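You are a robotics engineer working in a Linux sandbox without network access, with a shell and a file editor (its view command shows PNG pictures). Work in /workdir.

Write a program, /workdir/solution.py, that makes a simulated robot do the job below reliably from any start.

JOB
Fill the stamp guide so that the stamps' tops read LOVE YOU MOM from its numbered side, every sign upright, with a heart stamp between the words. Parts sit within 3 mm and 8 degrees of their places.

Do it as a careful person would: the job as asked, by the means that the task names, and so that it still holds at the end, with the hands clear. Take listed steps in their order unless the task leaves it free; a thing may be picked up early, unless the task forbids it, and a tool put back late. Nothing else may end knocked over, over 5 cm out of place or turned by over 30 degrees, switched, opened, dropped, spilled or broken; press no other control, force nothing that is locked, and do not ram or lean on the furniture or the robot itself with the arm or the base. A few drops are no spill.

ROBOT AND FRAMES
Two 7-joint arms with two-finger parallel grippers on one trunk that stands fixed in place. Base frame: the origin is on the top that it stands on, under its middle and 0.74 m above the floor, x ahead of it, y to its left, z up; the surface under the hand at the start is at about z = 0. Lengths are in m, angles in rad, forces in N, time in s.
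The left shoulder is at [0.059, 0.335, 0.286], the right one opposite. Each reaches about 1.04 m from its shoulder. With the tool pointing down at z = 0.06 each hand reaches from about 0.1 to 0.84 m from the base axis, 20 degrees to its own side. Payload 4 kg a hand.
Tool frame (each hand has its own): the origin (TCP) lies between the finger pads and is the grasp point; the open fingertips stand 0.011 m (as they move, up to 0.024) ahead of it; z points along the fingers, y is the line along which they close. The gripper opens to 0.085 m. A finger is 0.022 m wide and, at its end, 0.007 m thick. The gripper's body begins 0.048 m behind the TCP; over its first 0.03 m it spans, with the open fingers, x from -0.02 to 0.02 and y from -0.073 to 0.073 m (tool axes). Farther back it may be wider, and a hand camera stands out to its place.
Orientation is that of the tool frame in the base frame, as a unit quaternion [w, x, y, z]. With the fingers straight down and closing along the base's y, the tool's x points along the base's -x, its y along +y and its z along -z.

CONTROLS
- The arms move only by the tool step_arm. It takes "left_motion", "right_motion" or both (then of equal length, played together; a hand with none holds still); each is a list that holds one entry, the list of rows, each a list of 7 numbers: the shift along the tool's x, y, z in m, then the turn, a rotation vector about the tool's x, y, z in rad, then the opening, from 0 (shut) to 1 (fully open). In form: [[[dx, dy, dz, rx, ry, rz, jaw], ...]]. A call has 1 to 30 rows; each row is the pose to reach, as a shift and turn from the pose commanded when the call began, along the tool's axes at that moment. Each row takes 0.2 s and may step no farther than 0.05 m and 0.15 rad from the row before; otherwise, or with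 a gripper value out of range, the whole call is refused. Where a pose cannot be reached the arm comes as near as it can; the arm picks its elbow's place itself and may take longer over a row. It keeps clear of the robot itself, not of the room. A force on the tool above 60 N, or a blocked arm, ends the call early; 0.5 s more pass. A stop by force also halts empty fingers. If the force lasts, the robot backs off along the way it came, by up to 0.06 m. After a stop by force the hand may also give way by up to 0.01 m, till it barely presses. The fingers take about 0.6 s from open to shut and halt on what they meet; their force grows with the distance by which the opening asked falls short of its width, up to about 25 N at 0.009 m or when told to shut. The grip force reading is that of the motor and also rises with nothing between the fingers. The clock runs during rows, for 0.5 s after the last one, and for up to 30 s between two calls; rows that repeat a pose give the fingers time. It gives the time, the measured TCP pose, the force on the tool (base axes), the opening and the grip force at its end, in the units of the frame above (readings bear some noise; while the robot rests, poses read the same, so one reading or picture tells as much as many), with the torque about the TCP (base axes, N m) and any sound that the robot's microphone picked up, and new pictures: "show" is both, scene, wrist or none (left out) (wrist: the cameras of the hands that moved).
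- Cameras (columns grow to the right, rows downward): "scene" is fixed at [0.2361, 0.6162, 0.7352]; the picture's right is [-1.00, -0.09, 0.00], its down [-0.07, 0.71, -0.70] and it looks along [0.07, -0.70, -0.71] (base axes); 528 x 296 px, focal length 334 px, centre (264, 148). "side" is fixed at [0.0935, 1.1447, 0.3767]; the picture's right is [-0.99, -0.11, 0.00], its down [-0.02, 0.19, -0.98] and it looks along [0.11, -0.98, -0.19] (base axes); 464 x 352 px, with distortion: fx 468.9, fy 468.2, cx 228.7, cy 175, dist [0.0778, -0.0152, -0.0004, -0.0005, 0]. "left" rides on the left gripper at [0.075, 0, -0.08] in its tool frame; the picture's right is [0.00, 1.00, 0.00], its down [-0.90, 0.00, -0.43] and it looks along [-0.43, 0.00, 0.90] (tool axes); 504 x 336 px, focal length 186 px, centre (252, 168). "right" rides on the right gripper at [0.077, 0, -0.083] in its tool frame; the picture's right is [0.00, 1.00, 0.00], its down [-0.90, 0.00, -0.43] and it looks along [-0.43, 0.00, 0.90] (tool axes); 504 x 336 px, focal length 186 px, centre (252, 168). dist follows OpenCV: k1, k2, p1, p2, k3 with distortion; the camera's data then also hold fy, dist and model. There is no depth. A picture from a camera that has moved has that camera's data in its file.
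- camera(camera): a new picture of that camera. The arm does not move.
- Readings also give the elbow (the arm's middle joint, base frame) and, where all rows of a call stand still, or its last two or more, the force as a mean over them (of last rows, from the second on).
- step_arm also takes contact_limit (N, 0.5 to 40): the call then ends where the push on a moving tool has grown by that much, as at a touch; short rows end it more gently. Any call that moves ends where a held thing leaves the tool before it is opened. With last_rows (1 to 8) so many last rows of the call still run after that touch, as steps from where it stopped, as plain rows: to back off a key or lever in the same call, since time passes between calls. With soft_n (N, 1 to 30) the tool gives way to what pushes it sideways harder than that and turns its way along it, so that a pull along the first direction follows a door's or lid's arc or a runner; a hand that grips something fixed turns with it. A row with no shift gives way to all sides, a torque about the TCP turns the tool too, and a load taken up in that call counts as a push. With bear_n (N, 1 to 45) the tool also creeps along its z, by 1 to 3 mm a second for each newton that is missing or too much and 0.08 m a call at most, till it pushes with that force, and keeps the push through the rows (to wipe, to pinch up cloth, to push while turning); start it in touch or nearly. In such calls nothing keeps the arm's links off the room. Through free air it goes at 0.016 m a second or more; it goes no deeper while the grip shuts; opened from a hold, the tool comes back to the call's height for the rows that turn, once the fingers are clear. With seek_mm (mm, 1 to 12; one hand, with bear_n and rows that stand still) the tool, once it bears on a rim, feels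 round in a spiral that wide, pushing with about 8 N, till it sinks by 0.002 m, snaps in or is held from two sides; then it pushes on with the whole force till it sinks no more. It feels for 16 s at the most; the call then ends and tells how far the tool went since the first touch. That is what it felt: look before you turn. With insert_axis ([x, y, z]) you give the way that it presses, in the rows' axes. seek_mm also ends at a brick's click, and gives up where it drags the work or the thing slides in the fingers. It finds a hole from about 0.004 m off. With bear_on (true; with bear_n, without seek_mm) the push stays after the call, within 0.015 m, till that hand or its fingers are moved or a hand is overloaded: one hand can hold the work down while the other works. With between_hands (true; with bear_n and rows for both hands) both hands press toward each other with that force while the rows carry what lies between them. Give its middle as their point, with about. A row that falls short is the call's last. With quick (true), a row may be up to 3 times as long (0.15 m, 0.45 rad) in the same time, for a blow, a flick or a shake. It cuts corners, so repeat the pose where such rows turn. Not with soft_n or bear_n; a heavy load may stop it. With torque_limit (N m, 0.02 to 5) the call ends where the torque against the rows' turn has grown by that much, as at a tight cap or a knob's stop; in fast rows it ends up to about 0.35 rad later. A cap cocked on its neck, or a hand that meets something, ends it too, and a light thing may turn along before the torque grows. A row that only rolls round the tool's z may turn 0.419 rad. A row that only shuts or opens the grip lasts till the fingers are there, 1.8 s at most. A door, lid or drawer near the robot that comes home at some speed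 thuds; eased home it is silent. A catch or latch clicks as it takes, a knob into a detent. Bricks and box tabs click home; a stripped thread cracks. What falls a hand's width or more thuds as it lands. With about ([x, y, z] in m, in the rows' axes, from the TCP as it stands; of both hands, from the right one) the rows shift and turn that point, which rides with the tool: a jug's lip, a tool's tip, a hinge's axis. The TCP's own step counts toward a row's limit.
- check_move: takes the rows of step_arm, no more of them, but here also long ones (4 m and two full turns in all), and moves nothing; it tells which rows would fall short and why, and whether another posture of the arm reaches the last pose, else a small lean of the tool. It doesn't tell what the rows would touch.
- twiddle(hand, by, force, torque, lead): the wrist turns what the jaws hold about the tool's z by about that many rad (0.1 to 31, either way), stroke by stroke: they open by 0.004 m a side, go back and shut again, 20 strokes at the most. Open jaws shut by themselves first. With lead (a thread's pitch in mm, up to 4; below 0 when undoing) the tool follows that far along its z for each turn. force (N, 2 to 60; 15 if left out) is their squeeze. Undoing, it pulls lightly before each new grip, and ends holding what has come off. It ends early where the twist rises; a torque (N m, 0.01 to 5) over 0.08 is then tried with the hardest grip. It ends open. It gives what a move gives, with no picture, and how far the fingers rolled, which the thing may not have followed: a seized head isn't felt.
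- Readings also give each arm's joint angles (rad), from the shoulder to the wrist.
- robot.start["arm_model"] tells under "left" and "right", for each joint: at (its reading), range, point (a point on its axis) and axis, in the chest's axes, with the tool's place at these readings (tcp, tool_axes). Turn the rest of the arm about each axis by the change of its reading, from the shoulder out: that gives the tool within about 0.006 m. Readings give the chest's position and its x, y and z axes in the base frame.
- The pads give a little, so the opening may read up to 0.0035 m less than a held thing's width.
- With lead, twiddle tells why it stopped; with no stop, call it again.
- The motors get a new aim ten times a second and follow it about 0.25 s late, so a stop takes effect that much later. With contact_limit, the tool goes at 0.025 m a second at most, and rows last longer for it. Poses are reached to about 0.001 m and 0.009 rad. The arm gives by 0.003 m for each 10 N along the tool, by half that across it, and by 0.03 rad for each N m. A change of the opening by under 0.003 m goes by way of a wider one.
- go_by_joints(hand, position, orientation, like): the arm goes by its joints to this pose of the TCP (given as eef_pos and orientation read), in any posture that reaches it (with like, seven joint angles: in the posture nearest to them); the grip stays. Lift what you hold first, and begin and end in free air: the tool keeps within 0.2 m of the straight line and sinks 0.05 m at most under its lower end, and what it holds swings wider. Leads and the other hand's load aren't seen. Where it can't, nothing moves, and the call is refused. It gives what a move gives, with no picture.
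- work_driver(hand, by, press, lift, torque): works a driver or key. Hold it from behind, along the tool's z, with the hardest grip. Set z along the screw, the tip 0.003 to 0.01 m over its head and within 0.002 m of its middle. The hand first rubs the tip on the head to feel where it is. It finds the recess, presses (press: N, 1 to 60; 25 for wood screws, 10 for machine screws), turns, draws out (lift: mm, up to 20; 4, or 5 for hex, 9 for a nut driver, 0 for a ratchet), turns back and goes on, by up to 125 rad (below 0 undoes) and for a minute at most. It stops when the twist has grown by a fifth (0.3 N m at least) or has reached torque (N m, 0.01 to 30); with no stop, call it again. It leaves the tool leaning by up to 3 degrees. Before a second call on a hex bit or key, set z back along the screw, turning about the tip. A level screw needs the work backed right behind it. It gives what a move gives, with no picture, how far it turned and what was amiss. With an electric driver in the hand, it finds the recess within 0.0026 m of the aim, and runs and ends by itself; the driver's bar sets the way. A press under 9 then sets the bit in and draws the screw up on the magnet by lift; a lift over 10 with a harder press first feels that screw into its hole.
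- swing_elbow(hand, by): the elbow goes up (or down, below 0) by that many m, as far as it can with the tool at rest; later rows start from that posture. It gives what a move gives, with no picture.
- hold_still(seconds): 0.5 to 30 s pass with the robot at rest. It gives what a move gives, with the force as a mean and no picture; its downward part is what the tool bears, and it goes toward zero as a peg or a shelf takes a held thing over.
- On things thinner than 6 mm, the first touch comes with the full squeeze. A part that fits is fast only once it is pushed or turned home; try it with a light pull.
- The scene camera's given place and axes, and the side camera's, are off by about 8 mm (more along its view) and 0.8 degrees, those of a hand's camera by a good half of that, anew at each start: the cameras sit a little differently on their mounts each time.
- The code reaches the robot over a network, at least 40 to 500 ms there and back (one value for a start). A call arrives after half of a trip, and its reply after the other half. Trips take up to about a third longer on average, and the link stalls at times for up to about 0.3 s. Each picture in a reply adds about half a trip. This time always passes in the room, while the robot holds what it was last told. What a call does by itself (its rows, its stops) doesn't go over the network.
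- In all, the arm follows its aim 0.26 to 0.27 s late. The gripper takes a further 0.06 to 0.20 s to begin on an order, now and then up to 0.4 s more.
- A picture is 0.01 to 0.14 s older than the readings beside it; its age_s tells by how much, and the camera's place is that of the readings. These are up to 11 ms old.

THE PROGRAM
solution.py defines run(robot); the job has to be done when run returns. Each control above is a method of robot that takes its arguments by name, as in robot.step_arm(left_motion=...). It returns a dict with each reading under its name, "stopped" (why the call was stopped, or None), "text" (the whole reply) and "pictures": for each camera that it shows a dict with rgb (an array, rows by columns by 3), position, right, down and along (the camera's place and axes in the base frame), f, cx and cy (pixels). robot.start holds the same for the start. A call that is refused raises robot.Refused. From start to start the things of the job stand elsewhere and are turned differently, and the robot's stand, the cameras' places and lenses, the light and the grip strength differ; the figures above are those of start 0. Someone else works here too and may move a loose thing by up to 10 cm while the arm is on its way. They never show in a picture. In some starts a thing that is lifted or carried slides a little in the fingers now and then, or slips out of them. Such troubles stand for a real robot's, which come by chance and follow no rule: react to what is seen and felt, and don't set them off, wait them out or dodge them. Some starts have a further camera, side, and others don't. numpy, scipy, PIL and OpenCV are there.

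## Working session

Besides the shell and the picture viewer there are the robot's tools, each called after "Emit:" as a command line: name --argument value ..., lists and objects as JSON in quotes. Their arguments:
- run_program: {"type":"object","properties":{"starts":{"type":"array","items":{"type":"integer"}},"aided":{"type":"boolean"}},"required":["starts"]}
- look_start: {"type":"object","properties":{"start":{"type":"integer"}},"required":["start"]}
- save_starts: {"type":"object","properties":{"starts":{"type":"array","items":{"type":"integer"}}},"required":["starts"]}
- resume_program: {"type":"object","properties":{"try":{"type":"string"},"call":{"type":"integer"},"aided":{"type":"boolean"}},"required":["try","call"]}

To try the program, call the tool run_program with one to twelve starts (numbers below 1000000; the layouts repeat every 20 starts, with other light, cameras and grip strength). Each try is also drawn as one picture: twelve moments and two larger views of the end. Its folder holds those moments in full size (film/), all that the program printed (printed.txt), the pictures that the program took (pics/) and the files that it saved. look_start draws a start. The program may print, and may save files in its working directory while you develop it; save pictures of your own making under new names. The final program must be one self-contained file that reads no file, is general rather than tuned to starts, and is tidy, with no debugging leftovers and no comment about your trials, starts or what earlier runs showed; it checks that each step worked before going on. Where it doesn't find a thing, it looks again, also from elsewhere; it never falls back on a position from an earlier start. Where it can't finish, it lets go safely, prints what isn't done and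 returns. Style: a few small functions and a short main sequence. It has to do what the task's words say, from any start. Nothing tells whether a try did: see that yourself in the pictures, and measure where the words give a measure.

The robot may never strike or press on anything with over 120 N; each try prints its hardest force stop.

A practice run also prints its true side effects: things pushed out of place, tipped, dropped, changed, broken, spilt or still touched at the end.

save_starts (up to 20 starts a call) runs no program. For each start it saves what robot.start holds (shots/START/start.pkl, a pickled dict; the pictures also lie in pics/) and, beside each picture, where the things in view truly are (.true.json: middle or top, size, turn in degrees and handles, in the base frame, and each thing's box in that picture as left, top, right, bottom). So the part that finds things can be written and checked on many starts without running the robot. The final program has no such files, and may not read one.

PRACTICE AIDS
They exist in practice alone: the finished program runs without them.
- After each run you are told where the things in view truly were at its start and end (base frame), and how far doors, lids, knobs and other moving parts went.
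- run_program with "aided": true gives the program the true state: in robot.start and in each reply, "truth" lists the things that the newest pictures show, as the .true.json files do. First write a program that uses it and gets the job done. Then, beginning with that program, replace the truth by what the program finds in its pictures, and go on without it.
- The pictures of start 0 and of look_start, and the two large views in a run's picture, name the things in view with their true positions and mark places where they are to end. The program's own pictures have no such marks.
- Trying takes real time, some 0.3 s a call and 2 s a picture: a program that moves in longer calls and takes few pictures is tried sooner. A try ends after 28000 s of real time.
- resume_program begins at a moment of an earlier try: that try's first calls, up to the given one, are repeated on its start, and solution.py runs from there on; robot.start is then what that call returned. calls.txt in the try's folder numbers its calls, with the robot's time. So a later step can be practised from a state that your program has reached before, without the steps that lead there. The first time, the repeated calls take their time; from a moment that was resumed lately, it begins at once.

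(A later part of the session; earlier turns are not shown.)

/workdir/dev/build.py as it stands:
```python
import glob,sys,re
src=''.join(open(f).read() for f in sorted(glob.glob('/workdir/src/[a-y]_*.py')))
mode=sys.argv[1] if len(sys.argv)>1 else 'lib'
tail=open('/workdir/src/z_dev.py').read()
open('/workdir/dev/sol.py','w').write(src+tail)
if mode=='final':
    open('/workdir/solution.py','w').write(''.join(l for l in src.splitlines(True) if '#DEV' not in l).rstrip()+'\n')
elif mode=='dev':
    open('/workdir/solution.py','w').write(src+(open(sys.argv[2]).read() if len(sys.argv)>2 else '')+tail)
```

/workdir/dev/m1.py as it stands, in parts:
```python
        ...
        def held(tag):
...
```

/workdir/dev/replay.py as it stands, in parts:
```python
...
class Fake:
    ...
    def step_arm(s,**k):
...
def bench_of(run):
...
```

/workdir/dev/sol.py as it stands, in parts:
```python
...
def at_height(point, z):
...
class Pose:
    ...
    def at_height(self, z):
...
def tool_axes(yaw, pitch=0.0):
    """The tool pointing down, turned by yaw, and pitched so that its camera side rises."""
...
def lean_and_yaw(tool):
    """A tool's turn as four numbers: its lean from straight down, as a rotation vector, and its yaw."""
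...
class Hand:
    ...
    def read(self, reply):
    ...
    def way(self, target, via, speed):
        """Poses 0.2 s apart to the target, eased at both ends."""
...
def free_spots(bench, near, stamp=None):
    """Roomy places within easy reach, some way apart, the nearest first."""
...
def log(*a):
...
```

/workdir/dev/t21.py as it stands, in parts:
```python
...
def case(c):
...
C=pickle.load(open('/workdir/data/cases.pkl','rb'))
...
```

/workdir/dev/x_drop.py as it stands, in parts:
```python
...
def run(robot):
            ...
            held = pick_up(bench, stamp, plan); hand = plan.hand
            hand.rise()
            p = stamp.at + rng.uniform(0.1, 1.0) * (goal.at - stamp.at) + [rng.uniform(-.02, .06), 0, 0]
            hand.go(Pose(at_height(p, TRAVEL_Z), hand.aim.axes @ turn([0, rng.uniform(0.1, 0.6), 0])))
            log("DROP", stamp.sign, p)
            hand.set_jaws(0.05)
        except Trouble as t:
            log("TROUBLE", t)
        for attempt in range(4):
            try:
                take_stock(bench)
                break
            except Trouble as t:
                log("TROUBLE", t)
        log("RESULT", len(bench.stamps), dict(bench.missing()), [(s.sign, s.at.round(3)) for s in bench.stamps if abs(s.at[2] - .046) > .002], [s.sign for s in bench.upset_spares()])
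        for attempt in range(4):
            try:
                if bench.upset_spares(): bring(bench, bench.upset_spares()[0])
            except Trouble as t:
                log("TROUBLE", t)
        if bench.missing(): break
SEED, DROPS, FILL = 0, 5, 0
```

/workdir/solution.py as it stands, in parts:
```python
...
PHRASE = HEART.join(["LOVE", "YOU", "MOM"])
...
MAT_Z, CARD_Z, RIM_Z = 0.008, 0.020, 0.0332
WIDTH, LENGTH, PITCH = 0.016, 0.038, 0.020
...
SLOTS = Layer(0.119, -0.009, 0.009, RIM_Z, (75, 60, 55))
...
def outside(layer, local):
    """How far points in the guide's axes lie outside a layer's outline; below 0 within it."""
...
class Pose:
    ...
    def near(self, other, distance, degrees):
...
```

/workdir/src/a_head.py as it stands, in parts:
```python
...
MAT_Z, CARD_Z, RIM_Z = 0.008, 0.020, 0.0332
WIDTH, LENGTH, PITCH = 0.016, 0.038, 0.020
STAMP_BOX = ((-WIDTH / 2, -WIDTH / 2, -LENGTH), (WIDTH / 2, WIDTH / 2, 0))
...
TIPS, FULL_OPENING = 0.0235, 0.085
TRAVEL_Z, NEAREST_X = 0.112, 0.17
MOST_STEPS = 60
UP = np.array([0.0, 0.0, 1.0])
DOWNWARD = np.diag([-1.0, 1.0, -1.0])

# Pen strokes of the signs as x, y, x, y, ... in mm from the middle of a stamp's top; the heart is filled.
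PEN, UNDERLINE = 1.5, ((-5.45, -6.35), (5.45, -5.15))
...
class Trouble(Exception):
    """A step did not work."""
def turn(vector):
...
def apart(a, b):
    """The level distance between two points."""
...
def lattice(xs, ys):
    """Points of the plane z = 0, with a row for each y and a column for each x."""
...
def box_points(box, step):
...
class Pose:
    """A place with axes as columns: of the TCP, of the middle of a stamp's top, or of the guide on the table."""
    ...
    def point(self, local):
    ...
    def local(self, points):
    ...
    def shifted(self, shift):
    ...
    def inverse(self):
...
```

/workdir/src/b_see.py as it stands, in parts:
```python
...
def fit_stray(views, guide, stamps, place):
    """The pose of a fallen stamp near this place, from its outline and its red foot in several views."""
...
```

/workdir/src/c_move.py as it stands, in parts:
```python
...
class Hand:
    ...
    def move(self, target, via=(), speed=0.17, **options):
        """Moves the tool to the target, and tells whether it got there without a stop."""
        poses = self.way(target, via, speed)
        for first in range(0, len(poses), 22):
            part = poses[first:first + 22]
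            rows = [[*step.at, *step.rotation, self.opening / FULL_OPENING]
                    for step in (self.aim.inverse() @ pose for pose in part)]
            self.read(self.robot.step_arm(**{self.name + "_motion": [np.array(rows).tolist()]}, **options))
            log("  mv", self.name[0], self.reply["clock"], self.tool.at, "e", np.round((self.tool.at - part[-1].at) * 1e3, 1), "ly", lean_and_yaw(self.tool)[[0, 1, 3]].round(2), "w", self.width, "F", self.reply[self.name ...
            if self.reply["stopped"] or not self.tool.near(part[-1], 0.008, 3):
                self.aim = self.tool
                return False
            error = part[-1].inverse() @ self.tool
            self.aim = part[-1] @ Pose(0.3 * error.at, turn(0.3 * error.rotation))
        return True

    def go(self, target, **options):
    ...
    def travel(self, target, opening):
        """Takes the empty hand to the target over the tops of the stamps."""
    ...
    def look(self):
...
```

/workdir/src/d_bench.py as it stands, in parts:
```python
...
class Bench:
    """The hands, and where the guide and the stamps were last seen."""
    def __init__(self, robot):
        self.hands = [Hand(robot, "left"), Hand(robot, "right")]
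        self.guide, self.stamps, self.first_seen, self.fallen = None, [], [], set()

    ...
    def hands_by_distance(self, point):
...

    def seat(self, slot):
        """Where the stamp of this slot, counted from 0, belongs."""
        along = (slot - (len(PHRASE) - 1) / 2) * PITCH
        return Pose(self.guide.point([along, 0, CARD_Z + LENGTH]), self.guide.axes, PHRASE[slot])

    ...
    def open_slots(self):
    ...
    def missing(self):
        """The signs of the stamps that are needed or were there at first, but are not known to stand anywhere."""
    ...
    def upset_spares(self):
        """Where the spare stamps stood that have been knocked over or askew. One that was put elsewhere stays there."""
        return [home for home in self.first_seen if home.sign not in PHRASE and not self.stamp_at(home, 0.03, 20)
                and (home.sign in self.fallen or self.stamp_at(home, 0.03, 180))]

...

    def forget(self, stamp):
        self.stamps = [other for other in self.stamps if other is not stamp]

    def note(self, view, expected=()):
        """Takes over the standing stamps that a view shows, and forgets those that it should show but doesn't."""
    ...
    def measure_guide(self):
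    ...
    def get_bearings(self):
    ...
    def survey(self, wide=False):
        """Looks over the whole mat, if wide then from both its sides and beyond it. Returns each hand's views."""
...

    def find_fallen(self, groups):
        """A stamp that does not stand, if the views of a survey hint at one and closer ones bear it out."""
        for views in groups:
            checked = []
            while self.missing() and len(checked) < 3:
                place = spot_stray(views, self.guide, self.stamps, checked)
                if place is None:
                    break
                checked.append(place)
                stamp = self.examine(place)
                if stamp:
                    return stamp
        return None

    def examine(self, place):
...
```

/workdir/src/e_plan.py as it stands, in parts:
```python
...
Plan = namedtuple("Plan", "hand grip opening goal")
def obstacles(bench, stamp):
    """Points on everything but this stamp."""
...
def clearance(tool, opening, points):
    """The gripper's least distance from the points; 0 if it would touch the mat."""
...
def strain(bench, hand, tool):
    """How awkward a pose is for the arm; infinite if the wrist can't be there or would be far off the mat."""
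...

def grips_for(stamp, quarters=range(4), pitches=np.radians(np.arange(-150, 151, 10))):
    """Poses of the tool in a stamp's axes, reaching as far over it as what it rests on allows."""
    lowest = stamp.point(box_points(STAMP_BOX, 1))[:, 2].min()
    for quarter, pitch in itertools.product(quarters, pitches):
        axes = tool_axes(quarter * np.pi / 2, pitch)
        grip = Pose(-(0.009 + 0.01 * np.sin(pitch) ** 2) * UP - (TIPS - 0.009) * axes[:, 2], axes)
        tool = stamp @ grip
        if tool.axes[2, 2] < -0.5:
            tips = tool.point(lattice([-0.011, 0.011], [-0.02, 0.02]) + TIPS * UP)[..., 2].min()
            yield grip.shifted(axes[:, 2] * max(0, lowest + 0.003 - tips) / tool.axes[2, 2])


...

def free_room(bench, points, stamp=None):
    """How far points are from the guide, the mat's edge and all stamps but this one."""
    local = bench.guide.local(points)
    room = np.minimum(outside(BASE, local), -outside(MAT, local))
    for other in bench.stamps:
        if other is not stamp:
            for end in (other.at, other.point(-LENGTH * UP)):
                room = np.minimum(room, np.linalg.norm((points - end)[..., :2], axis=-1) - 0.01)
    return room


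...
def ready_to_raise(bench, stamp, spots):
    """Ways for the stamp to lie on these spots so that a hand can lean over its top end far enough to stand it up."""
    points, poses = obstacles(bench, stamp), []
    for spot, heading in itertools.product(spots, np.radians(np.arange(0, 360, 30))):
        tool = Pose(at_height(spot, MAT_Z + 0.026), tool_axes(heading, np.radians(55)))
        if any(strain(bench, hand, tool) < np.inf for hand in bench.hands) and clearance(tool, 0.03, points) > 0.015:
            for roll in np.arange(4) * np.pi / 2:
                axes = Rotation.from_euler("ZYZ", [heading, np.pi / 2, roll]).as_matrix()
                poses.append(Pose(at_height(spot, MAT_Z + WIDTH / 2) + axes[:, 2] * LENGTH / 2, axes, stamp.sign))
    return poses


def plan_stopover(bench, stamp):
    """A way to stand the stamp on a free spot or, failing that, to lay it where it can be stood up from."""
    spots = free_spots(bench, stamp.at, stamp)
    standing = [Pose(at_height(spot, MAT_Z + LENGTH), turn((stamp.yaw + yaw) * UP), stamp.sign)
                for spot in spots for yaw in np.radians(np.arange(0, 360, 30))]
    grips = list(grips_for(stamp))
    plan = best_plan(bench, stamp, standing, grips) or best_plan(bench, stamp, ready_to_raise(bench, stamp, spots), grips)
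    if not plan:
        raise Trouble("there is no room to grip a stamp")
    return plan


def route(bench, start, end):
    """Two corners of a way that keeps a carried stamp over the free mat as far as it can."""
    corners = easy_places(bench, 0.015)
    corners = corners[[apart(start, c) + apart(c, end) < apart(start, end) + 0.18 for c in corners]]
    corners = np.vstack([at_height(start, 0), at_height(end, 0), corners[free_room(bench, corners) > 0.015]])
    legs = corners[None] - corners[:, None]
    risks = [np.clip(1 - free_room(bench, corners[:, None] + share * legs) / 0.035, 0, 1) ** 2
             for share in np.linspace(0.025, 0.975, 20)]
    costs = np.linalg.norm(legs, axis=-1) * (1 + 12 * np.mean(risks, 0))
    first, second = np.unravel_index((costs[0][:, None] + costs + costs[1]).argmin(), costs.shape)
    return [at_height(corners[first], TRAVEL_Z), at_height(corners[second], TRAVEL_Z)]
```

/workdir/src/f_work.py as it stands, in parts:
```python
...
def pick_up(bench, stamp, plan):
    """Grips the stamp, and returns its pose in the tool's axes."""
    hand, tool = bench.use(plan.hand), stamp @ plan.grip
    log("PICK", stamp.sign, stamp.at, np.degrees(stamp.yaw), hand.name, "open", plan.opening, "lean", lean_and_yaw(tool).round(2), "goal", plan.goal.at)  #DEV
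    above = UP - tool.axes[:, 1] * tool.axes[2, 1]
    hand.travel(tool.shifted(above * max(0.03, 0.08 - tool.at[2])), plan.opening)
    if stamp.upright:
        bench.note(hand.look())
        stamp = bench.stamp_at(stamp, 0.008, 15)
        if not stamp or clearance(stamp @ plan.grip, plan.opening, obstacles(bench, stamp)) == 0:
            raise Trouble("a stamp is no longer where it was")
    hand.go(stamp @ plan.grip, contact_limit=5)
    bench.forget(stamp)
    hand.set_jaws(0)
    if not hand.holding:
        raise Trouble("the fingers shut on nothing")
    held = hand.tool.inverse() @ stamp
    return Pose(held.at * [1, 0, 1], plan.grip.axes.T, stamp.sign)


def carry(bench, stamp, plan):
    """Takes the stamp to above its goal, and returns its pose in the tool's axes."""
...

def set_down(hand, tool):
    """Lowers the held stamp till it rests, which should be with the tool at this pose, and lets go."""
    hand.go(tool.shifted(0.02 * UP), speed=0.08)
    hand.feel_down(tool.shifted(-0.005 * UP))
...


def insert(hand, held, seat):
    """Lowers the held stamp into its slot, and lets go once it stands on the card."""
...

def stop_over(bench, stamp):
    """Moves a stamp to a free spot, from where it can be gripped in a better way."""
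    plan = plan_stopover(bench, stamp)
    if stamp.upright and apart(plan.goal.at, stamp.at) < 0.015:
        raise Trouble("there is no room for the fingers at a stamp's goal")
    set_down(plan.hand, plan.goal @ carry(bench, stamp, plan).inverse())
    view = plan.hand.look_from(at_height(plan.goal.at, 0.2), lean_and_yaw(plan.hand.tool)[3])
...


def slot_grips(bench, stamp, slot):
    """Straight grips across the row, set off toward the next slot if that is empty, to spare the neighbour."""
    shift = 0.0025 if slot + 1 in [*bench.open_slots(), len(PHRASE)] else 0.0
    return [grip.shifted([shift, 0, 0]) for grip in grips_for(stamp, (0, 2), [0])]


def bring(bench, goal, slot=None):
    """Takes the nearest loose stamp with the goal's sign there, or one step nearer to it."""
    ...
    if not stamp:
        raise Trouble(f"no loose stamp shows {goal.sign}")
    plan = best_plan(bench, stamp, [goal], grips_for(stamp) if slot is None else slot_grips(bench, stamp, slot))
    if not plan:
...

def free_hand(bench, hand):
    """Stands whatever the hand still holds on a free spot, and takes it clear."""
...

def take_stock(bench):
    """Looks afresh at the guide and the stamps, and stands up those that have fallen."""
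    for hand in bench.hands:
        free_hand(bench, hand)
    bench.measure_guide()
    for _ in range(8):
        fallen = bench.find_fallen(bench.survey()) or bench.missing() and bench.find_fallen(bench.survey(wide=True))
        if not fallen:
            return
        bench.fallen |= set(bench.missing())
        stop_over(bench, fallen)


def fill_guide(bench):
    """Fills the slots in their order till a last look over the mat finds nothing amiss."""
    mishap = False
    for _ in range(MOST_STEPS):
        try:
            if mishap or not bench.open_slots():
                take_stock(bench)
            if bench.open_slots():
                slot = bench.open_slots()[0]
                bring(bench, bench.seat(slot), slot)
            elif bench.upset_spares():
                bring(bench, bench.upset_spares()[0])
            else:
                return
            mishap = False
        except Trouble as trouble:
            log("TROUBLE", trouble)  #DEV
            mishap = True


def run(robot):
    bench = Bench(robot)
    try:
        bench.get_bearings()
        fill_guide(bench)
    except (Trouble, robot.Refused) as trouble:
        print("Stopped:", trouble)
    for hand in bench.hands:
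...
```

```bash
cd /workdir; export OMP_NUM_THREADS=1 OPENBLAS_NUM_THREADS=1; cp -r src src_bak1; python3 - <<'E'
import sys; sys.path.insert(0,'dev'); from ed import sub
s=open('src/e_plan.py').read()
a=s.index('def grips_for'); b=s.index('def free_room')
s=s[:a]+'''def grips_at(stamp, pads):
    """Poses of the tool in a stamp's axes for these poses of the pads, reaching no lower than the stamp does."""
    lowest, grips = stamp.point(box_points(STAMP_BOX, 1))[:, 2].min(), []
    for pad in pads:
        grip = pad.shifted((0.009 - TIPS) * pad.axes[:, 2])
        tool = stamp @ grip
        if tool.axes[2, 2] < -0.5:
            tips = tool.point(lattice([-0.011, 0.011], [-0.02, 0.02]) + TIPS * UP)[..., 2].min()
            grips.append(grip.shifted(pad.axes[:, 2] * max(0, lowest + 0.003 - tips) / tool.axes[2, 2]))
    return grips


def side_grips(stamp, yaws=QUARTERS, pitches=np.radians(np.arange(-150, 151, 10))):
    """Grips with the fingers on two sides of a stamp."""
    return grips_at(stamp, [Pose(-(0.009 + 0.01 * np.sin(pitch) ** 2) * UP, tool_axes(yaw, pitch))
                            for yaw in yaws for pitch in pitches])


def end_grips(stamp):
    """Grips for a fallen stamp that is hemmed in: across one of its ends, or from end to end."""
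    across = [Pose(-depth * UP, tool_axes(yaw, pitch))
              for yaw in QUARTERS for pitch in QUARTERS[1::2] for depth in (0.002, LENGTH - 0.002)]
    along = [Pose(-LENGTH / 2 * UP, tool_axes(yaw) @ turn([roll, 0, 0])) for yaw in QUARTERS for roll in QUARTERS[1::2]]
    return grips_at(stamp, across + [pad.shifted(x * pad.axes[:, 0]) for pad in along for x in (0, -0.006, 0.006)])


def best_plan(bench, stamp, goals, grips):
    """The easiest way to take the stamp to one of the goals with one of the grips, or None if there is none."""
    points, plans = obstacles(bench, stamp), []
    hands = bench.hands_by_distance(stamp.at)
    for hand, grip in itertools.product(hands, grips):
        effort = strain(bench, hand, stamp @ grip) + hands.index(hand)
        if effort == np.inf or hand.side * stamp.at[1] < -0.15 or stamp.upright and grip.axes[2, 0] < -0.2:
            continue
        girth = abs(grip.axes[:, 1]) @ [WIDTH, WIDTH, LENGTH]
        room, play = max((min(clearance(stamp @ grip, girth + 2 * play, points), play), play)
                         for play in (0.002, 0.0035, 0.005, 0.007))
        if room > 0.0003:
            plans += [(effort + 0.003 / room + strain(bench, hand, goal @ grip) + 3 * apart(goal.at, stamp.at),
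                       Plan(hand, grip, girth + 2 * play, goal)) for goal in goals]
    return next((plan for effort, plan in sorted(plans, key=lambda pair: pair[0])
                 if effort < np.inf and clearance(plan.goal @ plan.grip, max(plan.opening, 0.03), points) > 0.003), None)


'''+s[b:]
s=s.replace('for roll in np.arange(4) * np.pi / 2:','for roll in QUARTERS:')
a=s.index('    grips = list(grips_for(stamp))'); b=s.index('def route')
s=s[:a]+'''    plan = best_plan(bench, stamp, standing, side_grips(stamp))
    if plan or stamp.upright:
        return plan
    lying = ready_to_raise(bench, stamp, spots)
    return best_plan(bench, stamp, lying, side_grips(stamp) + end_grips(stamp))


'''+s[b:]
open('src/e_plan.py','w').write(s)
sub('a_head.py','DOWNWARD = np.diag([-1.0, 1.0, -1.0])\n','DOWNWARD = np.diag([-1.0, 1.0, -1.0])\nQUARTERS = np.arange(4) * np.pi / 2\n')
sub('f_work.py','''    held = hand.tool.inverse() @ stamp
    return Pose(held.at * [1, 0, 1], plan.grip.axes.T, stamp.sign)''','''    x, _, z = hand.tool.local(stamp.at)
    return Pose(np.array([x, plan.grip.inverse().at[1], z]), plan.grip.axes.T, stamp.sign)''')
sub('f_work.py','grips_for(stamp, (0, 2), [0])','side_grips(stamp, QUARTERS[::2], [0])')
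sub('f_work.py','grips_for(stamp) if','side_grips(stamp) if')
sub('f_work.py','''    """Moves a stamp to a free spot, from where it can be gripped in a better way."""
    plan = plan_stopover(bench, stamp)
    if stamp.upright and apart(plan.goal.at, stamp.at) < 0.015:
        raise Trouble("there is no room for the fingers at a stamp's goal")
''','''    """Moves a stamp to a free spot, where it can be gripped in a better way; failing that, one that hems it in."""
    middle = wanted.point(-LENGTH / 2 * UP)
    for stamp in sorted(bench.stamps, key=lambda other: other is not wanted and apart(other.at, middle)):
        plan = plan_stopover(bench, stamp) if apart(stamp.at, middle) < 0.06 else None
        if plan and (apart(plan.goal.at, stamp.at) > 0.015 or not stamp.upright):
            break
    else:
        raise Trouble("there is no room for the fingers")
    bench.upset.add(stamp.sign)
''')
sub('f_work.py','def stop_over(bench, stamp):','def stop_over(bench, wanted):')
s=open('src/f_work.py').read()
a=s.index('def take_stock'); b=s.index('def run(')
s=s[:a]+'''def take_stock(bench):
    """Looks afresh at the guide and the stamps, and stands up those that have fallen."""
    for _ in range(MOST_TRIES):
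        try:
            for hand in bench.hands:
                free_hand(bench, hand)
            bench.measure_guide()
            fallen = bench.find_fallen(wide=False) or bench.missing() and bench.find_fallen(wide=True)
            if not fallen:
                return
            stop_over(bench, fallen)
        except Trouble as trouble:
            log("TROUBLE", trouble)  #DEV
            continue


def fill_guide(bench):
    """Fills the slots in their order, leaving a stubborn one for later, till a last look finds nothing amiss."""
    tries, looked = Counter(), True
    while True:
        jobs = [job for job in bench.open_slots() or bench.upset_spares() if tries[job] < MOST_TRIES]
        if looked and not jobs:
            return
        job = min(jobs, key=lambda job: tries[job] // 4, default=None)
        tries[job] += 1
        looked = job is None or not attempt(bench, job)
        if looked:
            take_stock(bench)


def attempt(bench, job):
    seated = len(bench.open_slots())
    try:
        bring(bench, *((bench.seat(job), job) if isinstance(job, int) else (job,)))
    except Trouble as trouble:
        log("TROUBLE", trouble)  #DEV
        return False
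    return len(bench.open_slots()) <= seated


'''+s[b:]
open('src/f_work.py','w').write(s)
sub('d_bench.py','self.first_seen, self.fallen =','self.first_seen, self.upset =')
sub('d_bench.py','home.sign in self.fallen','home.sign in self.upset')
sub('d_bench.py','''    def find_fallen(self, groups):
        """A stamp that does not stand, if the views of a survey hint at one and closer ones bear it out."""
        for views in groups:''','''    def find_fallen(self, wide):
        """A stamp that does not stand, if the views of a survey hint at one and closer ones bear it out."""
        for views in self.survey(wide):''')
sub('d_bench.py','''                if stamp:
                    return stamp''','''                if stamp:
                    self.upset |= set(self.missing())
                    self.stamps.append(stamp)
                    return stamp''')
E
python3 dev/build.py; cat > dev/t23.py <<'E'
from t21 import *
from replay import bench_of
import time
for k in (('011_start20',107),('011_start21',78),('011_start28',121),('011_start27',82)):
    b=bench_of(k[0]); views,g,b.stamps,p=case(C[k]); st=fit_stray(views,g,b.stamps,p); b.stamps.append(st)
    for _ in range(3):
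        t=time.time(); pl=plan_stopover(b,st)
        print(k,st.at,pl and (pl.hand.name,pl.opening,pl.grip.at,pl.goal.at,np.degrees(lean_and_yaw(st@pl.grip)).round(),np.degrees(lean_and_yaw(pl.goal@pl.grip)).round()),time.time()-t)
        if not pl or pl.goal.upright: break
        b.forget(st); st=pl.goal; b.stamps.append(st)
E
cd dev; python3 t23.py
```

```text
('011_start20', 107) [0.3455 0.1441 0.016 ] None 0.7008569240570068
('011_start21', 78) [ 0.3496 -0.1263  0.016 ] None 0.6212341785430908
('011_start28', 121) [0.4147 0.2671 0.016 ] None 0.41845273971557617
('011_start27', 82) [0.4015 0.1014 0.016 ] None 0.6945421695709229
```

```bash
cd /workdir/dev; export OMP_NUM_THREADS=1 OPENBLAS_NUM_THREADS=1; cat > t24.py <<'E'
from t21 import *
from replay import bench_of
k=('011_start27',82)
b=bench_of(k[0]); views,g,b.stamps,p=case(C[k]); st=fit_stray(views,g,b.stamps,p); b.stamps.append(st)
spots=free_spots(b,st.at,st); pts=obstacles(b,st)
for spot in spots:
    print(spot,[(h,[round(float(strain(b,hd,t)),1) for hd in b.hands],round(clearance(t,.03,pts)*1e3)) for h in range(0,360,15) for t in [Pose(at_height(spot,.034),tool_axes(np.radians(h),np.radians(55)))] if min(strain(b,hd,t) for hd in b.hands)<9])
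E
python3 t24.py
```

```text
[0.4004 0.0966 0.    ] [(120, [inf, 2.1], 9), (135, [inf, 2.1], 9), (150, [inf, 2.0], 9), (225, [2.0, inf], 9), (240, [2.1, inf], 8), (255, [2.1, inf], 9), (270, [2.2, inf], 10), (285, [2.4, inf], 15)]
[0.3906 0.1466 0.    ] [(60, [2.0, inf], 2), (135, [inf, 2.1], 2), (150, [inf, 2.0], 8), (240, [2.0, inf], 8), (255, [2.1, inf], 8), (270, [2.2, inf], 9), (285, [2.3, inf], 9), (300, [2.5, inf], 13)]
[0.3903 0.0466 0.    ] [(60, [2.0, inf], 14), (105, [inf, 2.2], 8), (120, [inf, 2.1], 8), (135, [inf, 2.1], 8), (150, [inf, 2.0], 8), (225, [2.0, inf], 6), (240, [2.1, inf], 5), (255, [2.2, inf], 8), (270, [2.3, inf], 8), (285, [2.4, inf], 9), (300, [2.6, inf], 4)]
[0.4008 0.1966 0.    ] [(75, [2.0, inf], 4), (150, [inf, 2.0], 0), (240, [2.0, inf], 8), (255, [2.1, inf], 8), (270, [2.1, inf], 10), (285, [2.2, inf], 15)]
[ 0.4001 -0.0034  0.    ] [(90, [inf, 2.3], 10), (105, [inf, 2.2], 8), (120, [inf, 2.1], 8), (135, [inf, 2.0], 9), (225, [2.0, inf], 3), (240, [2.1, inf], 0), (255, [2.2, inf], 0), (270, [2.3, inf], 0)]
[ 0.3994 -0.2134  0.    ] [(75, [inf, 2.2], 0), (90, [inf, 2.1], 0), (105, [inf, 2.1], 0), (120, [inf, 2.0], 0), (210, [2.0, inf], 0), (285, [inf, 2.0], 27)]
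```

```bash
cd /workdir; export OMP_NUM_THREADS=1 OPENBLAS_NUM_THREADS=1; python3 - <<'E'
import sys; sys.path.insert(0,'dev'); from ed import sub
s=open('src/e_plan.py').read()
a=s.index('    for spot, heading in'); b=s.index('    return poses')
s=s[:a]+'''    for spot, heading in itertools.product(spots, HEADINGS):
        top = at_height(spot, MAT_Z + WIDTH / 2) + turn(heading * UP)[:, 0] * LENGTH / 2
        tool = Pose(top + 0.018 * UP, tool_axes(heading, np.radians(53)))
        if any(strain(bench, hand, tool) < np.inf for hand in bench.hands) and clearance(tool, 0.03, points) > 0.005:
            poses += [Pose(top, Rotation.from_euler("ZYZ", [heading, np.pi / 2, roll]).as_matrix()) for roll in QUARTERS]
'''+s[b:]
s=s.replace('for yaw in np.radians(np.arange(0, 360, 30))]','for yaw in HEADINGS]')
open('src/e_plan.py','w').write(s)
sub('a_head.py','QUARTERS = np.arange(4) * np.pi / 2\n','QUARTERS, HEADINGS = np.radians(np.arange(0, 360, 90)), np.radians(np.arange(0, 360, 30))\n')
sub('a_head.py','MOST_STEPS = 60','MOST_TRIES = 8')
E
python3 dev/build.py; cd dev; python3 t23.py
```

```text
('011_start20', 107) [0.3455 0.1441 0.016 ] ('left', np.float64(0.052000000000000005), array([ 0.0185, -0.    , -0.019 ]), array([ 0.3908, -0.0094,  0.016 ]), array([  -0.,   -0.,    0., -107.]), array([ -0.,   0.,   0., 150.])) 0.7182269096374512
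('011_start20', 107) [ 0.3908 -0.0094  0.016 ] ('left', np.float64(0.030000000000000006), array([ 0.0185, -0.    ,  0.009 ]), array([ 0.3903, -0.0129,  0.046 ]), array([  43.,  -25.,    0., -120.]), array([ 35.,  20.,  -0., 120.])) 0.39982080459594727
('011_start21', 78) [ 0.3496 -0.1263  0.016 ] ('right', np.float64(0.04800000000000001), array([ 0.0185, -0.006 , -0.019 ]), array([ 0.4005, -0.036 ,  0.016 ]), array([  0.,  -0.,   0., -81.]), array([ -0.,  -0.,   0., 150.])) 0.6630384922027588
('011_start21', 78) [ 0.4005 -0.036   0.016 ] ('right', np.float64(0.03), array([ 0.0201, -0.    ,  0.002 ]), array([ 0.4009, -0.0325,  0.046 ]), array([ -35.,   20.,    0., -120.]), array([-43., -25.,   0., 120.])) 0.44720935821533203
('011_start28', 121) [0.4147 0.2671 0.016 ] ('left', np.float64(0.052000000000000005), array([ 0.0185, -0.006 , -0.019 ]), array([0.3902, 0.1608, 0.016 ]), array([ -0.,  -0.,   0., -90.]), array([ -0.,   0.,   0., 150.])) 0.44719600677490234
('011_start28', 121) [0.3902 0.1608 0.016 ] ('left', np.float64(0.030000000000000006), array([ 0.0185, -0.    ,  0.009 ]), array([0.3898, 0.1572, 0.046 ]), array([  43.,  -25.,    0., -120.]), array([ 35.,  20.,  -0., 120.])) 0.268693208694458
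('011_start27', 82) [0.4015 0.1014 0.016 ] ('left', np.float64(0.030000000000000006), array([-0.0185,  0.    , -0.002 ]), array([0.4001, 0.1301, 0.016 ]), array([  -0.,   -0.,    0., -146.]), array([  0.,   0.,  -0., 120.])) 0.7460446357727051
('011_start27', 82) [0.4001 0.1301 0.016 ] ('left', np.float64(0.030000000000000006), array([-0.0201,  0.    ,  0.002 ]), array([0.4005, 0.1266, 0.046 ]), array([ 35.,  20.,  -0., 120.]), array([  43.,  -25.,    0., -120.])) 0.3821845054626465
```

```bash
cd /workdir; export OMP_NUM_THREADS=1 OPENBLAS_NUM_THREADS=1; python3 - <<'E'
import sys; sys.path.insert(0,'dev'); from ed import sub
sub('e_plan.py','''            grips.append(grip.shifted(pad.axes[:, 2] * max(0, lowest + 0.003 - tips) / tool.axes[2, 2]))''',
'''            grips.append(grip.shifted(max(0, lowest + 0.003 - tips) * upward(tool) @ stamp.axes))''')
sub('e_plan.py','''def grips_at(''','''def upward(tool):
    """The way up that stays between the tool's fingers."""
    return UP - tool.axes[:, 1] * tool.axes[2, 1]


def grips_at(''')
sub('e_plan.py','Pose(-(0.009 + 0.01 * np.sin(pitch) ** 2) * UP, tool_axes(yaw, pitch))','Pose((0.01 * np.cos(pitch) ** 3 - LENGTH / 2) * UP, tool_axes(yaw, pitch))')
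sub('e_plan.py','''best_plan(bench, stamp, lying, side_grips(stamp) + end_grips(stamp))''','''best_plan(bench, stamp, lying, side_grips(stamp)) or best_plan(bench, stamp, lying, end_grips(stamp))''')
sub('f_work.py','''    above = UP - tool.axes[:, 1] * tool.axes[2, 1]
    hand.travel(tool.shifted(above *''','''    hand.travel(tool.shifted(upward(tool) *''')
s=open('src/f_work.py').read()
a=s.index('def slot_grips'); b=s.index('def free_hand')
s=s[:a]+'''def slot_grips(bench, stamp, seat):
    """Straight grips across the row, set off toward the next slot if that is empty, to spare the neighbour."""
    taken = any(apart(other.at, seat.point([PITCH, 0, 0])) < PITCH / 2 for other in bench.stamps)
    return [grip.shifted([0 if taken else 0.0025, 0, 0]) for grip in side_grips(stamp, QUARTERS[::2], [0])]


def bring(bench, goal):
    """Takes the nearest loose stamp with the goal's sign there, or one step nearer to it."""
    stamp, is_slot = bench.loose(goal.sign, goal.at), outside(SLOTS, bench.guide.local(goal.at)) < 0
    if not stamp:
        raise Trouble(f"no loose stamp shows {goal.sign}")
    plan = best_plan(bench, stamp, [goal], slot_grips(bench, stamp, goal) if is_slot else side_grips(stamp))
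    if not plan:
        goal = stop_over(bench, stamp)
    else:
        held = carry(bench, stamp, plan)
        (insert if is_slot else set_down)(plan.hand, held, goal)
        bench.note(plan.hand.look(), [goal])
    if not bench.stamp_at(goal, 0.01, 20):
        raise Trouble("a stamp does not stand where it was put")


'''+s[b:]
a=s.index('def fill_guide')
s=s[:a]+'''def fill_guide(bench):
    """Fills the slots in their order, leaving a stubborn one for later, till a last look finds nothing amiss."""
    tries = Counter()
    while undone := bench.undone():
        job = min(undone, key=lambda name: tries[name] // (MOST_TRIES // 2))
        if tries[job] == MOST_TRIES:
            return
        tries[job] += 1
        try:
            bring(bench, undone[job])
            if bench.undone() and bench.undone().keys() <= undone.keys():
                continue
        except Trouble as trouble:
            log("TROUBLE", trouble)  #DEV
            print(f"{job}: {trouble}; looking again")
        take_stock(bench)


def run(robot):
    bench = Bench(robot)
    try:
        bench.get_bearings()
        fill_guide(bench)
    except Trouble as trouble:
        print("Stopped:", trouble)
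    for hand in bench.hands:
        free_hand(bench, hand)
    undone = bench.undone() if bench.guide else ["all slots"]
    if undone:
        print("Not done:", ", ".join(undone))
'''
s=s.replace('''def set_down(hand, tool):
    """Lowers the held stamp till it rests, which should be with the tool at this pose, and lets go."""
''','''def set_down(hand, held, goal):
    """Lowers the held stamp till it rests at its goal, and lets go."""
    tool = goal @ held.inverse()
''').replace('set_down(plan.hand, plan.goal @ carry(bench, stamp, plan).inverse())','set_down(plan.hand, carry(bench, stamp, plan), plan.goal)')
open('src/f_work.py','w').write(s)
s=open('src/d_bench.py').read()
a=s.index('    def seat('); b=s.index('    def forget')
s=s[:a]+'''    def seats(self):
        """Where the stamps of the phrase belong."""
        first = -(len(PHRASE) - 1) / 2 * PITCH
        return [Pose(self.guide.point([first + slot * PITCH, 0, CARD_Z + LENGTH]), self.guide.axes, sign)
                for slot, sign in enumerate(PHRASE)]

    def stamp_at(self, goal, distance=0.0025, degrees=6):
        return next((stamp for stamp in self.stamps if stamp.sign == goal.sign and stamp.near(goal, distance, degrees)),
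                    None)

    def undone(self):
        """The goals still open, by name: slots, and the old places of the spare stamps that the work has upset."""
        slots = {f"slot {number}": seat for number, seat in enumerate(self.seats(), 1) if not self.stamp_at(seat)}
        return slots | {f"spare stamp {home.sign}": home for home in self.first_seen
                        if home.sign not in PHRASE and not self.stamp_at(home, 0.03, 20)
                        and (home.sign in self.upset or self.stamp_at(home, 0.03, 180))}

    def missing(self):
        """The signs of the stamps that are needed or were there at first, but are not known to stand anywhere."""
        expected = Counter(stamp.sign for stamp in self.first_seen) | Counter(PHRASE)
        return expected - Counter(stamp.sign for stamp in self.stamps)

    def loose(self, sign, point):
        """The stamp with this sign that is nearest to the point and not in its slot yet."""
        seated = [self.stamp_at(seat) for seat in self.seats()]
        return min((stamp for stamp in self.stamps if stamp.sign == sign and stamp not in seated),
                   key=lambda stamp: apart(stamp.at, point), default=None)

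'''+s[b:]
open('src/d_bench.py','w').write(s)
sub('c_move.py','''            self.read(self.robot.step_arm(**{self.name + "_motion": [np.array(rows).tolist()]}, **options))
''','''            try:
                self.read(self.robot.step_arm(**{self.name + "_motion": [np.array(rows).tolist()]}, **options))
            except self.robot.Refused as refusal:
                raise Trouble(f"a move was refused: {refusal}") from refusal
''')
s=open('dev/x_drop.py').read()
s=s.replace('grips_for(stamp, (0, 2), [0])','side_grips(stamp, QUARTERS[::2], [0])')
a=s.index('        for attempt in range(4):'); b=s.index('        if bench.missing(): break')
s=s[:a]+'''        take_stock(bench)
        spares = lambda: [g for n, g in bench.undone().items() if "spare" in n]
        log("RESULT", len(bench.stamps), dict(bench.missing()), [(s.sign, s.at.round(3)) for s in bench.stamps if abs(s.at[2] - .046) > .002], [s.sign for s in spares()])
        for attempt in range(4):
            try:
                if spares(): bring(bench, spares()[0])
            except Trouble as t:
                log("TROUBLE", t)
'''+s[b:]
open('dev/x_drop.py','w').write(s)
E
python3 --version; python3 dev/build.py dev dev/x_drop.py; python3 -m pyflakes solution.py
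```

```text
Python 3.13.15
python3.13: No module named pyflakes
```

Emit:
run_program --starts '[20,21,27,28]' --aided true

```text
start 20: the program ran to its end; ended at 182 s after 39 calls; force stops 0; side effects: none; picture: runs/012_start20/film.png
truly, at the start (base frame, m): letter stamp middle [0.38, 0.177, 0.027], turned 90.0 degrees; letter stamp middle [0.26, -0.203, 0.027], turned -87.0 degrees; letter stamp middle [0.38, 0.287, 0.027], turned 83.0 degrees; letter stamp middle [0.38, -0.203, 0.027], turned -84.0 degrees; heart stamp middle [0.32, 0.177, 0.027], turned -90.0 degrees; letter stamp middle [0.38, -0.313, 0.027], turned -174.0 degrees; letter stamp middle [0.246, 0.29, 0.027], turned 100.0 degrees; letter stamp middle [0.26, -0.313, 0.027], turned -6.0 degrees; heart stamp middle [0.38, 0.232, 0.027], turned -90.0 degrees; letter stamp middle [0.32, -0.258, 0.027], turned -3.0 degrees; letter stamp middle [0.32, 0.232, 0.027], turned 85.0 degrees; letter stamp middle [0.26, 0.177, 0.027], turned 6.0 degrees; letter t stamp middle [0.38, -0.258, 0.027], turned 3.0 degrees; letter r stamp middle [0.32, -0.203, 0.027], turned 172.0 degrees; letter s stamp middle [0.32, -0.313, 0.027], turned -97.0 degrees; letter d stamp middle [0.26, -0.258, 0.027], turned 89.0 degrees
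truly, at the end (base frame, m): letter stamp middle [0.38, 0.177, 0.027], turned 90.0 degrees; letter stamp middle [0.26, -0.203, 0.027], turned -87.0 degrees; letter stamp middle [0.38, 0.287, 0.027], turned 83.0 degrees; letter stamp middle [0.38, -0.203, 0.027], turned -84.0 degrees; heart stamp middle [0.32, 0.177, 0.027], turned -90.0 degrees; letter stamp middle [0.38, -0.313, 0.027], turned -174.0 degrees; letter stamp middle [0.246, 0.29, 0.027], turned 100.0 degrees; letter stamp middle [0.26, -0.313, 0.027], turned -6.0 degrees; heart stamp middle [0.38, 0.232, 0.027], turned -90.0 degrees; letter stamp middle [0.32, -0.258, 0.027], turned -3.0 degrees; letter stamp middle [0.32, 0.232, 0.027], turned 85.0 degrees; letter stamp middle [0.26, 0.177, 0.027], turned 6.0 degrees; letter s stamp middle [0.32, -0.313, 0.027], turned -97.0 degrees; letter d stamp middle [0.26, -0.258, 0.027], turned 89.0 degrees; letter t stamp middle [0.38, -0.258, 0.027], turned 3.0 degrees; letter r stamp middle [0.32, -0.203, 0.027], turned 172.0 degrees
 recent call last):
  File "solution.py", line 1165, in run
    try: _run(_Rec(robot))
         ~~~~^^^^^^^^^^^^^
  File "solution.py", line 1125, in run
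    goal = bench.seat(int(rng.integers(12)))
           ^^^^^^^^^^
AttributeError: 'Bench' object has no attribute 'seat'. Did you mean: 'seats'?

start 21: the program ran to its end; ended at 192 s after 45 calls; force stops 0; side effects: none; picture: runs/012_start21/film.png
truly, at the start (base frame, m): letter stamp middle [0.38, 0.277, 0.027], turned 90.0 degrees; letter stamp middle [0.26, -0.103, 0.027], turned -87.0 degrees; letter stamp middle [0.38, 0.387, 0.027], turned 83.0 degrees; letter stamp middle [0.38, -0.103, 0.027], turned -84.0 degrees; heart stamp middle [0.32, 0.277, 0.027], turned -90.0 degrees; letter stamp middle [0.38, -0.213, 0.027], turned -174.0 degrees; letter stamp middle [0.267, 0.379, 0.027], turned -93.0 degrees; letter stamp middle [0.273, -0.231, 0.027], turned -98.0 degrees; heart stamp middle [0.391, 0.322, 0.027], turned 64.0 degrees; letter stamp middle [0.32, -0.158, 0.027], turned -3.0 degrees; letter stamp middle [0.302, 0.324, 0.027], turned 128.0 degrees; letter stamp middle [0.26, 0.277, 0.027], turned 6.0 degrees; letter r stamp middle [0.32, -0.103, 0.027], turned 172.0 degrees; letter t stamp middle [0.38, -0.158, 0.027], turned 3.0 degrees; letter n stamp middle [0.32, 0.387, 0.027], turned -82.0 degrees; stamp guide middle [0.3, 0.087, 0.021], turned -90.0 degrees
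truly, at the end (base frame, m): letter stamp middle [0.38, 0.277, 0.027], turned 90.0 degrees; letter stamp middle [0.26, -0.103, 0.027], turned -87.0 degrees; letter stamp middle [0.38, 0.387, 0.027], turned 83.0 degrees; letter stamp middle [0.38, -0.103, 0.027], turned -84.0 degrees; heart stamp middle [0.32, 0.277, 0.027], turned -90.0 degrees; letter stamp middle [0.38, -0.213, 0.027], turned -174.0 degrees; letter stamp middle [0.267, 0.379, 0.027], turned -93.0 degrees; letter stamp middle [0.273, -0.231, 0.027], turned -98.0 degrees; heart stamp middle [0.391, 0.322, 0.027], turned 64.0 degrees; letter stamp middle [0.32, -0.158, 0.027], turned -3.0 degrees; letter stamp middle [0.302, 0.324, 0.027], turned 128.0 degrees; letter stamp middle [0.26, 0.277, 0.027], turned 6.0 degrees; letter s stamp middle [0.32, -0.213, 0.027], turned -97.0 degrees; letter d stamp middle [0.26, -0.158, 0.027], turned 89.0 degrees; letter t stamp middle [0.38, -0.158, 0.027], turned 3.0 degrees; letter r stamp middle [0.32, -0.103, 0.027], turned 172.0 degrees
 recent call last):
  File "solution.py", line 1165, in run
    try: _run(_Rec(robot))
         ~~~~^^^^^^^^^^^^^
  File "solution.py", line 1125, in run
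    goal = bench.seat(int(rng.integers(12)))
           ^^^^^^^^^^
AttributeError: 'Bench' object has no attribute 'seat'. Did you mean: 'seats'?

start 27: the program ran to its end; ended at 167 s after 41 calls; force stops 0; side effects: none; picture: runs/012_start27/film.png
truly, at the start (base frame, m): letter stamp middle [0.38, 0.277, 0.027], turned 90.0 degrees; letter stamp middle [0.26, -0.103, 0.027], turned -87.0 degrees; letter stamp middle [0.38, 0.387, 0.027], turned 83.0 degrees; letter stamp middle [0.386, -0.084, 0.027], turned 18.0 degrees; heart stamp middle [0.32, 0.277, 0.027], turned -90.0 degrees; letter stamp middle [0.387, -0.198, 0.027], turned -37.0 degrees; letter stamp middle [0.26, 0.387, 0.027], turned 100.0 degrees; letter stamp middle [0.273, -0.199, 0.027], turned 139.0 degrees; heart stamp middle [0.368, 0.33, 0.027], turned 172.0 degrees; letter stamp middle [0.32, -0.158, 0.027], turned -3.0 degrees; letter stamp middle [0.32, 0.332, 0.027], turned 85.0 degrees; letter stamp middle [0.26, 0.277, 0.027], turned 6.0 degrees; letter r stamp middle [0.32, -0.103, 0.027], turned 172.0 degrees; letter t stamp middle [0.38, -0.158, 0.027], turned 3.0 degrees; stamp guide middle [0.3, 0.087, 0.021], turned -90.0 degrees; letter stamp project board middle [0.3, 0.087, 0.004], turned -90.0 degrees
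truly, at the end (base frame, m): letter stamp middle [0.38, 0.277, 0.027], turned 90.0 degrees; letter stamp middle [0.26, -0.103, 0.027], turned -87.0 degrees; letter stamp middle [0.38, 0.387, 0.027], turned 83.0 degrees; letter stamp middle [0.386, -0.084, 0.027], turned 18.0 degrees; heart stamp middle [0.32, 0.277, 0.027], turned -90.0 degrees; letter stamp middle [0.387, -0.198, 0.027], turned -37.0 degrees; letter stamp middle [0.26, 0.387, 0.027], turned 100.0 degrees; letter stamp middle [0.273, -0.199, 0.027], turned 139.0 degrees; heart stamp middle [0.368, 0.33, 0.027], turned 172.0 degrees; letter stamp middle [0.32, -0.158, 0.027], turned -3.0 degrees; letter stamp middle [0.32, 0.332, 0.027], turned 85.0 degrees; letter stamp middle [0.26, 0.277, 0.027], turned 6.0 degrees; letter s stamp middle [0.32, -0.213, 0.027], turned -97.0 degrees; letter d stamp middle [0.26, -0.158, 0.027], turned 89.0 degrees; letter t stamp middle [0.38, -0.158, 0.027], turned 3.0 degrees; letter r stamp middle [0.32, -0.103, 0.027], turned 172.0 degrees
 recent call last):
  File "solution.py", line 1165, in run
    try: _run(_Rec(robot))
         ~~~~^^^^^^^^^^^^^
  File "solution.py", line 1125, in run
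    goal = bench.seat(int(rng.integers(12)))
           ^^^^^^^^^^
AttributeError: 'Bench' object has no attribute 'seat'. Did you mean: 'seats'?

start 28: the program ran to its end; ended at 176 s after 40 calls; force stops 0; side effects: none; picture: runs/012_start28/film.png
truly, at the start (base frame, m): letter stamp middle [0.38, 0.227, 0.027], turned 90.0 degrees; letter stamp middle [0.26, -0.153, 0.027], turned -87.0 degrees; letter stamp middle [0.38, 0.337, 0.027], turned 83.0 degrees; letter stamp middle [0.398, -0.158, 0.027], turned 92.0 degrees; heart stamp middle [0.32, 0.227, 0.027], turned -90.0 degrees; letter stamp middle [0.396, -0.264, 0.027], turned 83.0 degrees; letter stamp middle [0.26, 0.337, 0.027], turned 100.0 degrees; letter stamp middle [0.275, -0.28, 0.027], turned 154.0 degrees; heart stamp middle [0.38, 0.282, 0.027], turned -90.0 degrees; letter stamp middle [0.32, -0.208, 0.027], turned -3.0 degrees; letter stamp middle [0.32, 0.282, 0.027], turned 85.0 degrees; letter stamp middle [0.26, 0.227, 0.027], turned 6.0 degrees; letter n stamp middle [0.32, 0.337, 0.027], turned -82.0 degrees; letter a stamp middle [0.26, 0.282, 0.027], turned 83.0 degrees; letter t stamp middle [0.38, -0.208, 0.027], turned 3.0 degrees; letter r stamp middle [0.32, -0.153, 0.027], turned 172.0 degrees
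truly, at the end (base frame, m): letter stamp middle [0.38, 0.227, 0.027], turned 90.0 degrees; letter stamp middle [0.26, -0.153, 0.027], turned -87.0 degrees; letter stamp middle [0.38, 0.337, 0.027], turned 83.0 degrees; letter stamp middle [0.398, -0.158, 0.027], turned 92.0 degrees; heart stamp middle [0.32, 0.227, 0.027], turned -90.0 degrees; letter stamp middle [0.396, -0.264, 0.027], turned 83.0 degrees; letter stamp middle [0.26, 0.337, 0.027], turned 100.0 degrees; letter stamp middle [0.275, -0.28, 0.027], turned 154.0 degrees; heart stamp middle [0.38, 0.282, 0.027], turned -90.0 degrees; letter stamp middle [0.32, -0.208, 0.027], turned -3.0 degrees; letter stamp middle [0.32, 0.282, 0.027], turned 85.0 degrees; letter stamp middle [0.26, 0.227, 0.027], turned 6.0 degrees; letter s stamp middle [0.32, -0.263, 0.027], turned -97.0 degrees; letter d stamp middle [0.26, -0.208, 0.027], turned 89.0 degrees; letter t stamp middle [0.38, -0.208, 0.027], turned 3.0 degrees; letter r stamp middle [0.32, -0.153, 0.027], turned 172.0 degrees
 recent call last):
  File "solution.py", line 1165, in run
    try: _run(_Rec(robot))
         ~~~~^^^^^^^^^^^^^
  File "solution.py", line 1125, in run
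    goal = bench.seat(int(rng.integers(12)))
           ^^^^^^^^^^
AttributeError: 'Bench' object has no attribute 'seat'. Did you mean: 'seats'?
```

```bash
cd /workdir; export OMP_NUM_THREADS=1 OPENBLAS_NUM_THREADS=1; sed -i 's/bench.seat(int(rng.integers(12)))/bench.seats()[int(rng.integers(12))]/' dev/x_drop.py
cat > dev/lint.py <<'E'
import ast,sys,builtins,symtable,re
src=open('/workdir/solution.py').read(); T=ast.parse(src); top=symtable.symtable(src,'s','exec')
G={s.get_name() for s in top.get_symbols() if s.is_assigned() or s.is_imported() or s.is_namespace()}; used=set()
def walk(t):
    for s in t.get_symbols():
        if s.is_global() and s.is_referenced():
            used.add(s.get_name())
            if s.get_name() not in G and not hasattr(builtins,s.get_name()): print('undefined',s.get_name(),'in',t.get_name())
    for c in t.get_children(): walk(c)
walk(top); print('unused',G-used-{'run'})
A=set()
for c in [n for n in T.body if isinstance(n,ast.ClassDef)]:
    for n in ast.walk(c):
        if isinstance(n,ast.FunctionDef): A.add(n.name)
        if isinstance(n,ast.Attribute) and isinstance(n.ctx,ast.Store): A.add(n.attr)
        if isinstance(n,ast.AnnAssign): A.add(n.target.id)
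R={n.attr for n in ast.walk(T) if isinstance(n,ast.Attribute) and isinstance(n.ctx,ast.Load)}
for n in ast.walk(T):
    if isinstance(n,ast.Attribute) and isinstance(n.value,ast.Name) and n.value.id in ('bench','hand','view','self','stamp','guide','tool') and n.attr not in A: print('no attr',n.value.id,n.attr,n.lineno)
print('unread attrs',{a for a in A-R if not a.startswith('__')})
print('long',[i+1 for i,l in enumerate(src.split('\n')) if len(l)>120 and '#DEV' not in l], 'lines',src.count('\n'))
E
python3 dev/build.py dev dev/x_drop.py; python3 dev/lint.py
```

```text
unused {'CALL_CAP', '_truth'}
no attr stamp dbg 308
no attr stamp full 347
unread attrs {'pose_at', 'f'}
long [733, 880, 918, 1138, 1151, 1158] lines 1168
```

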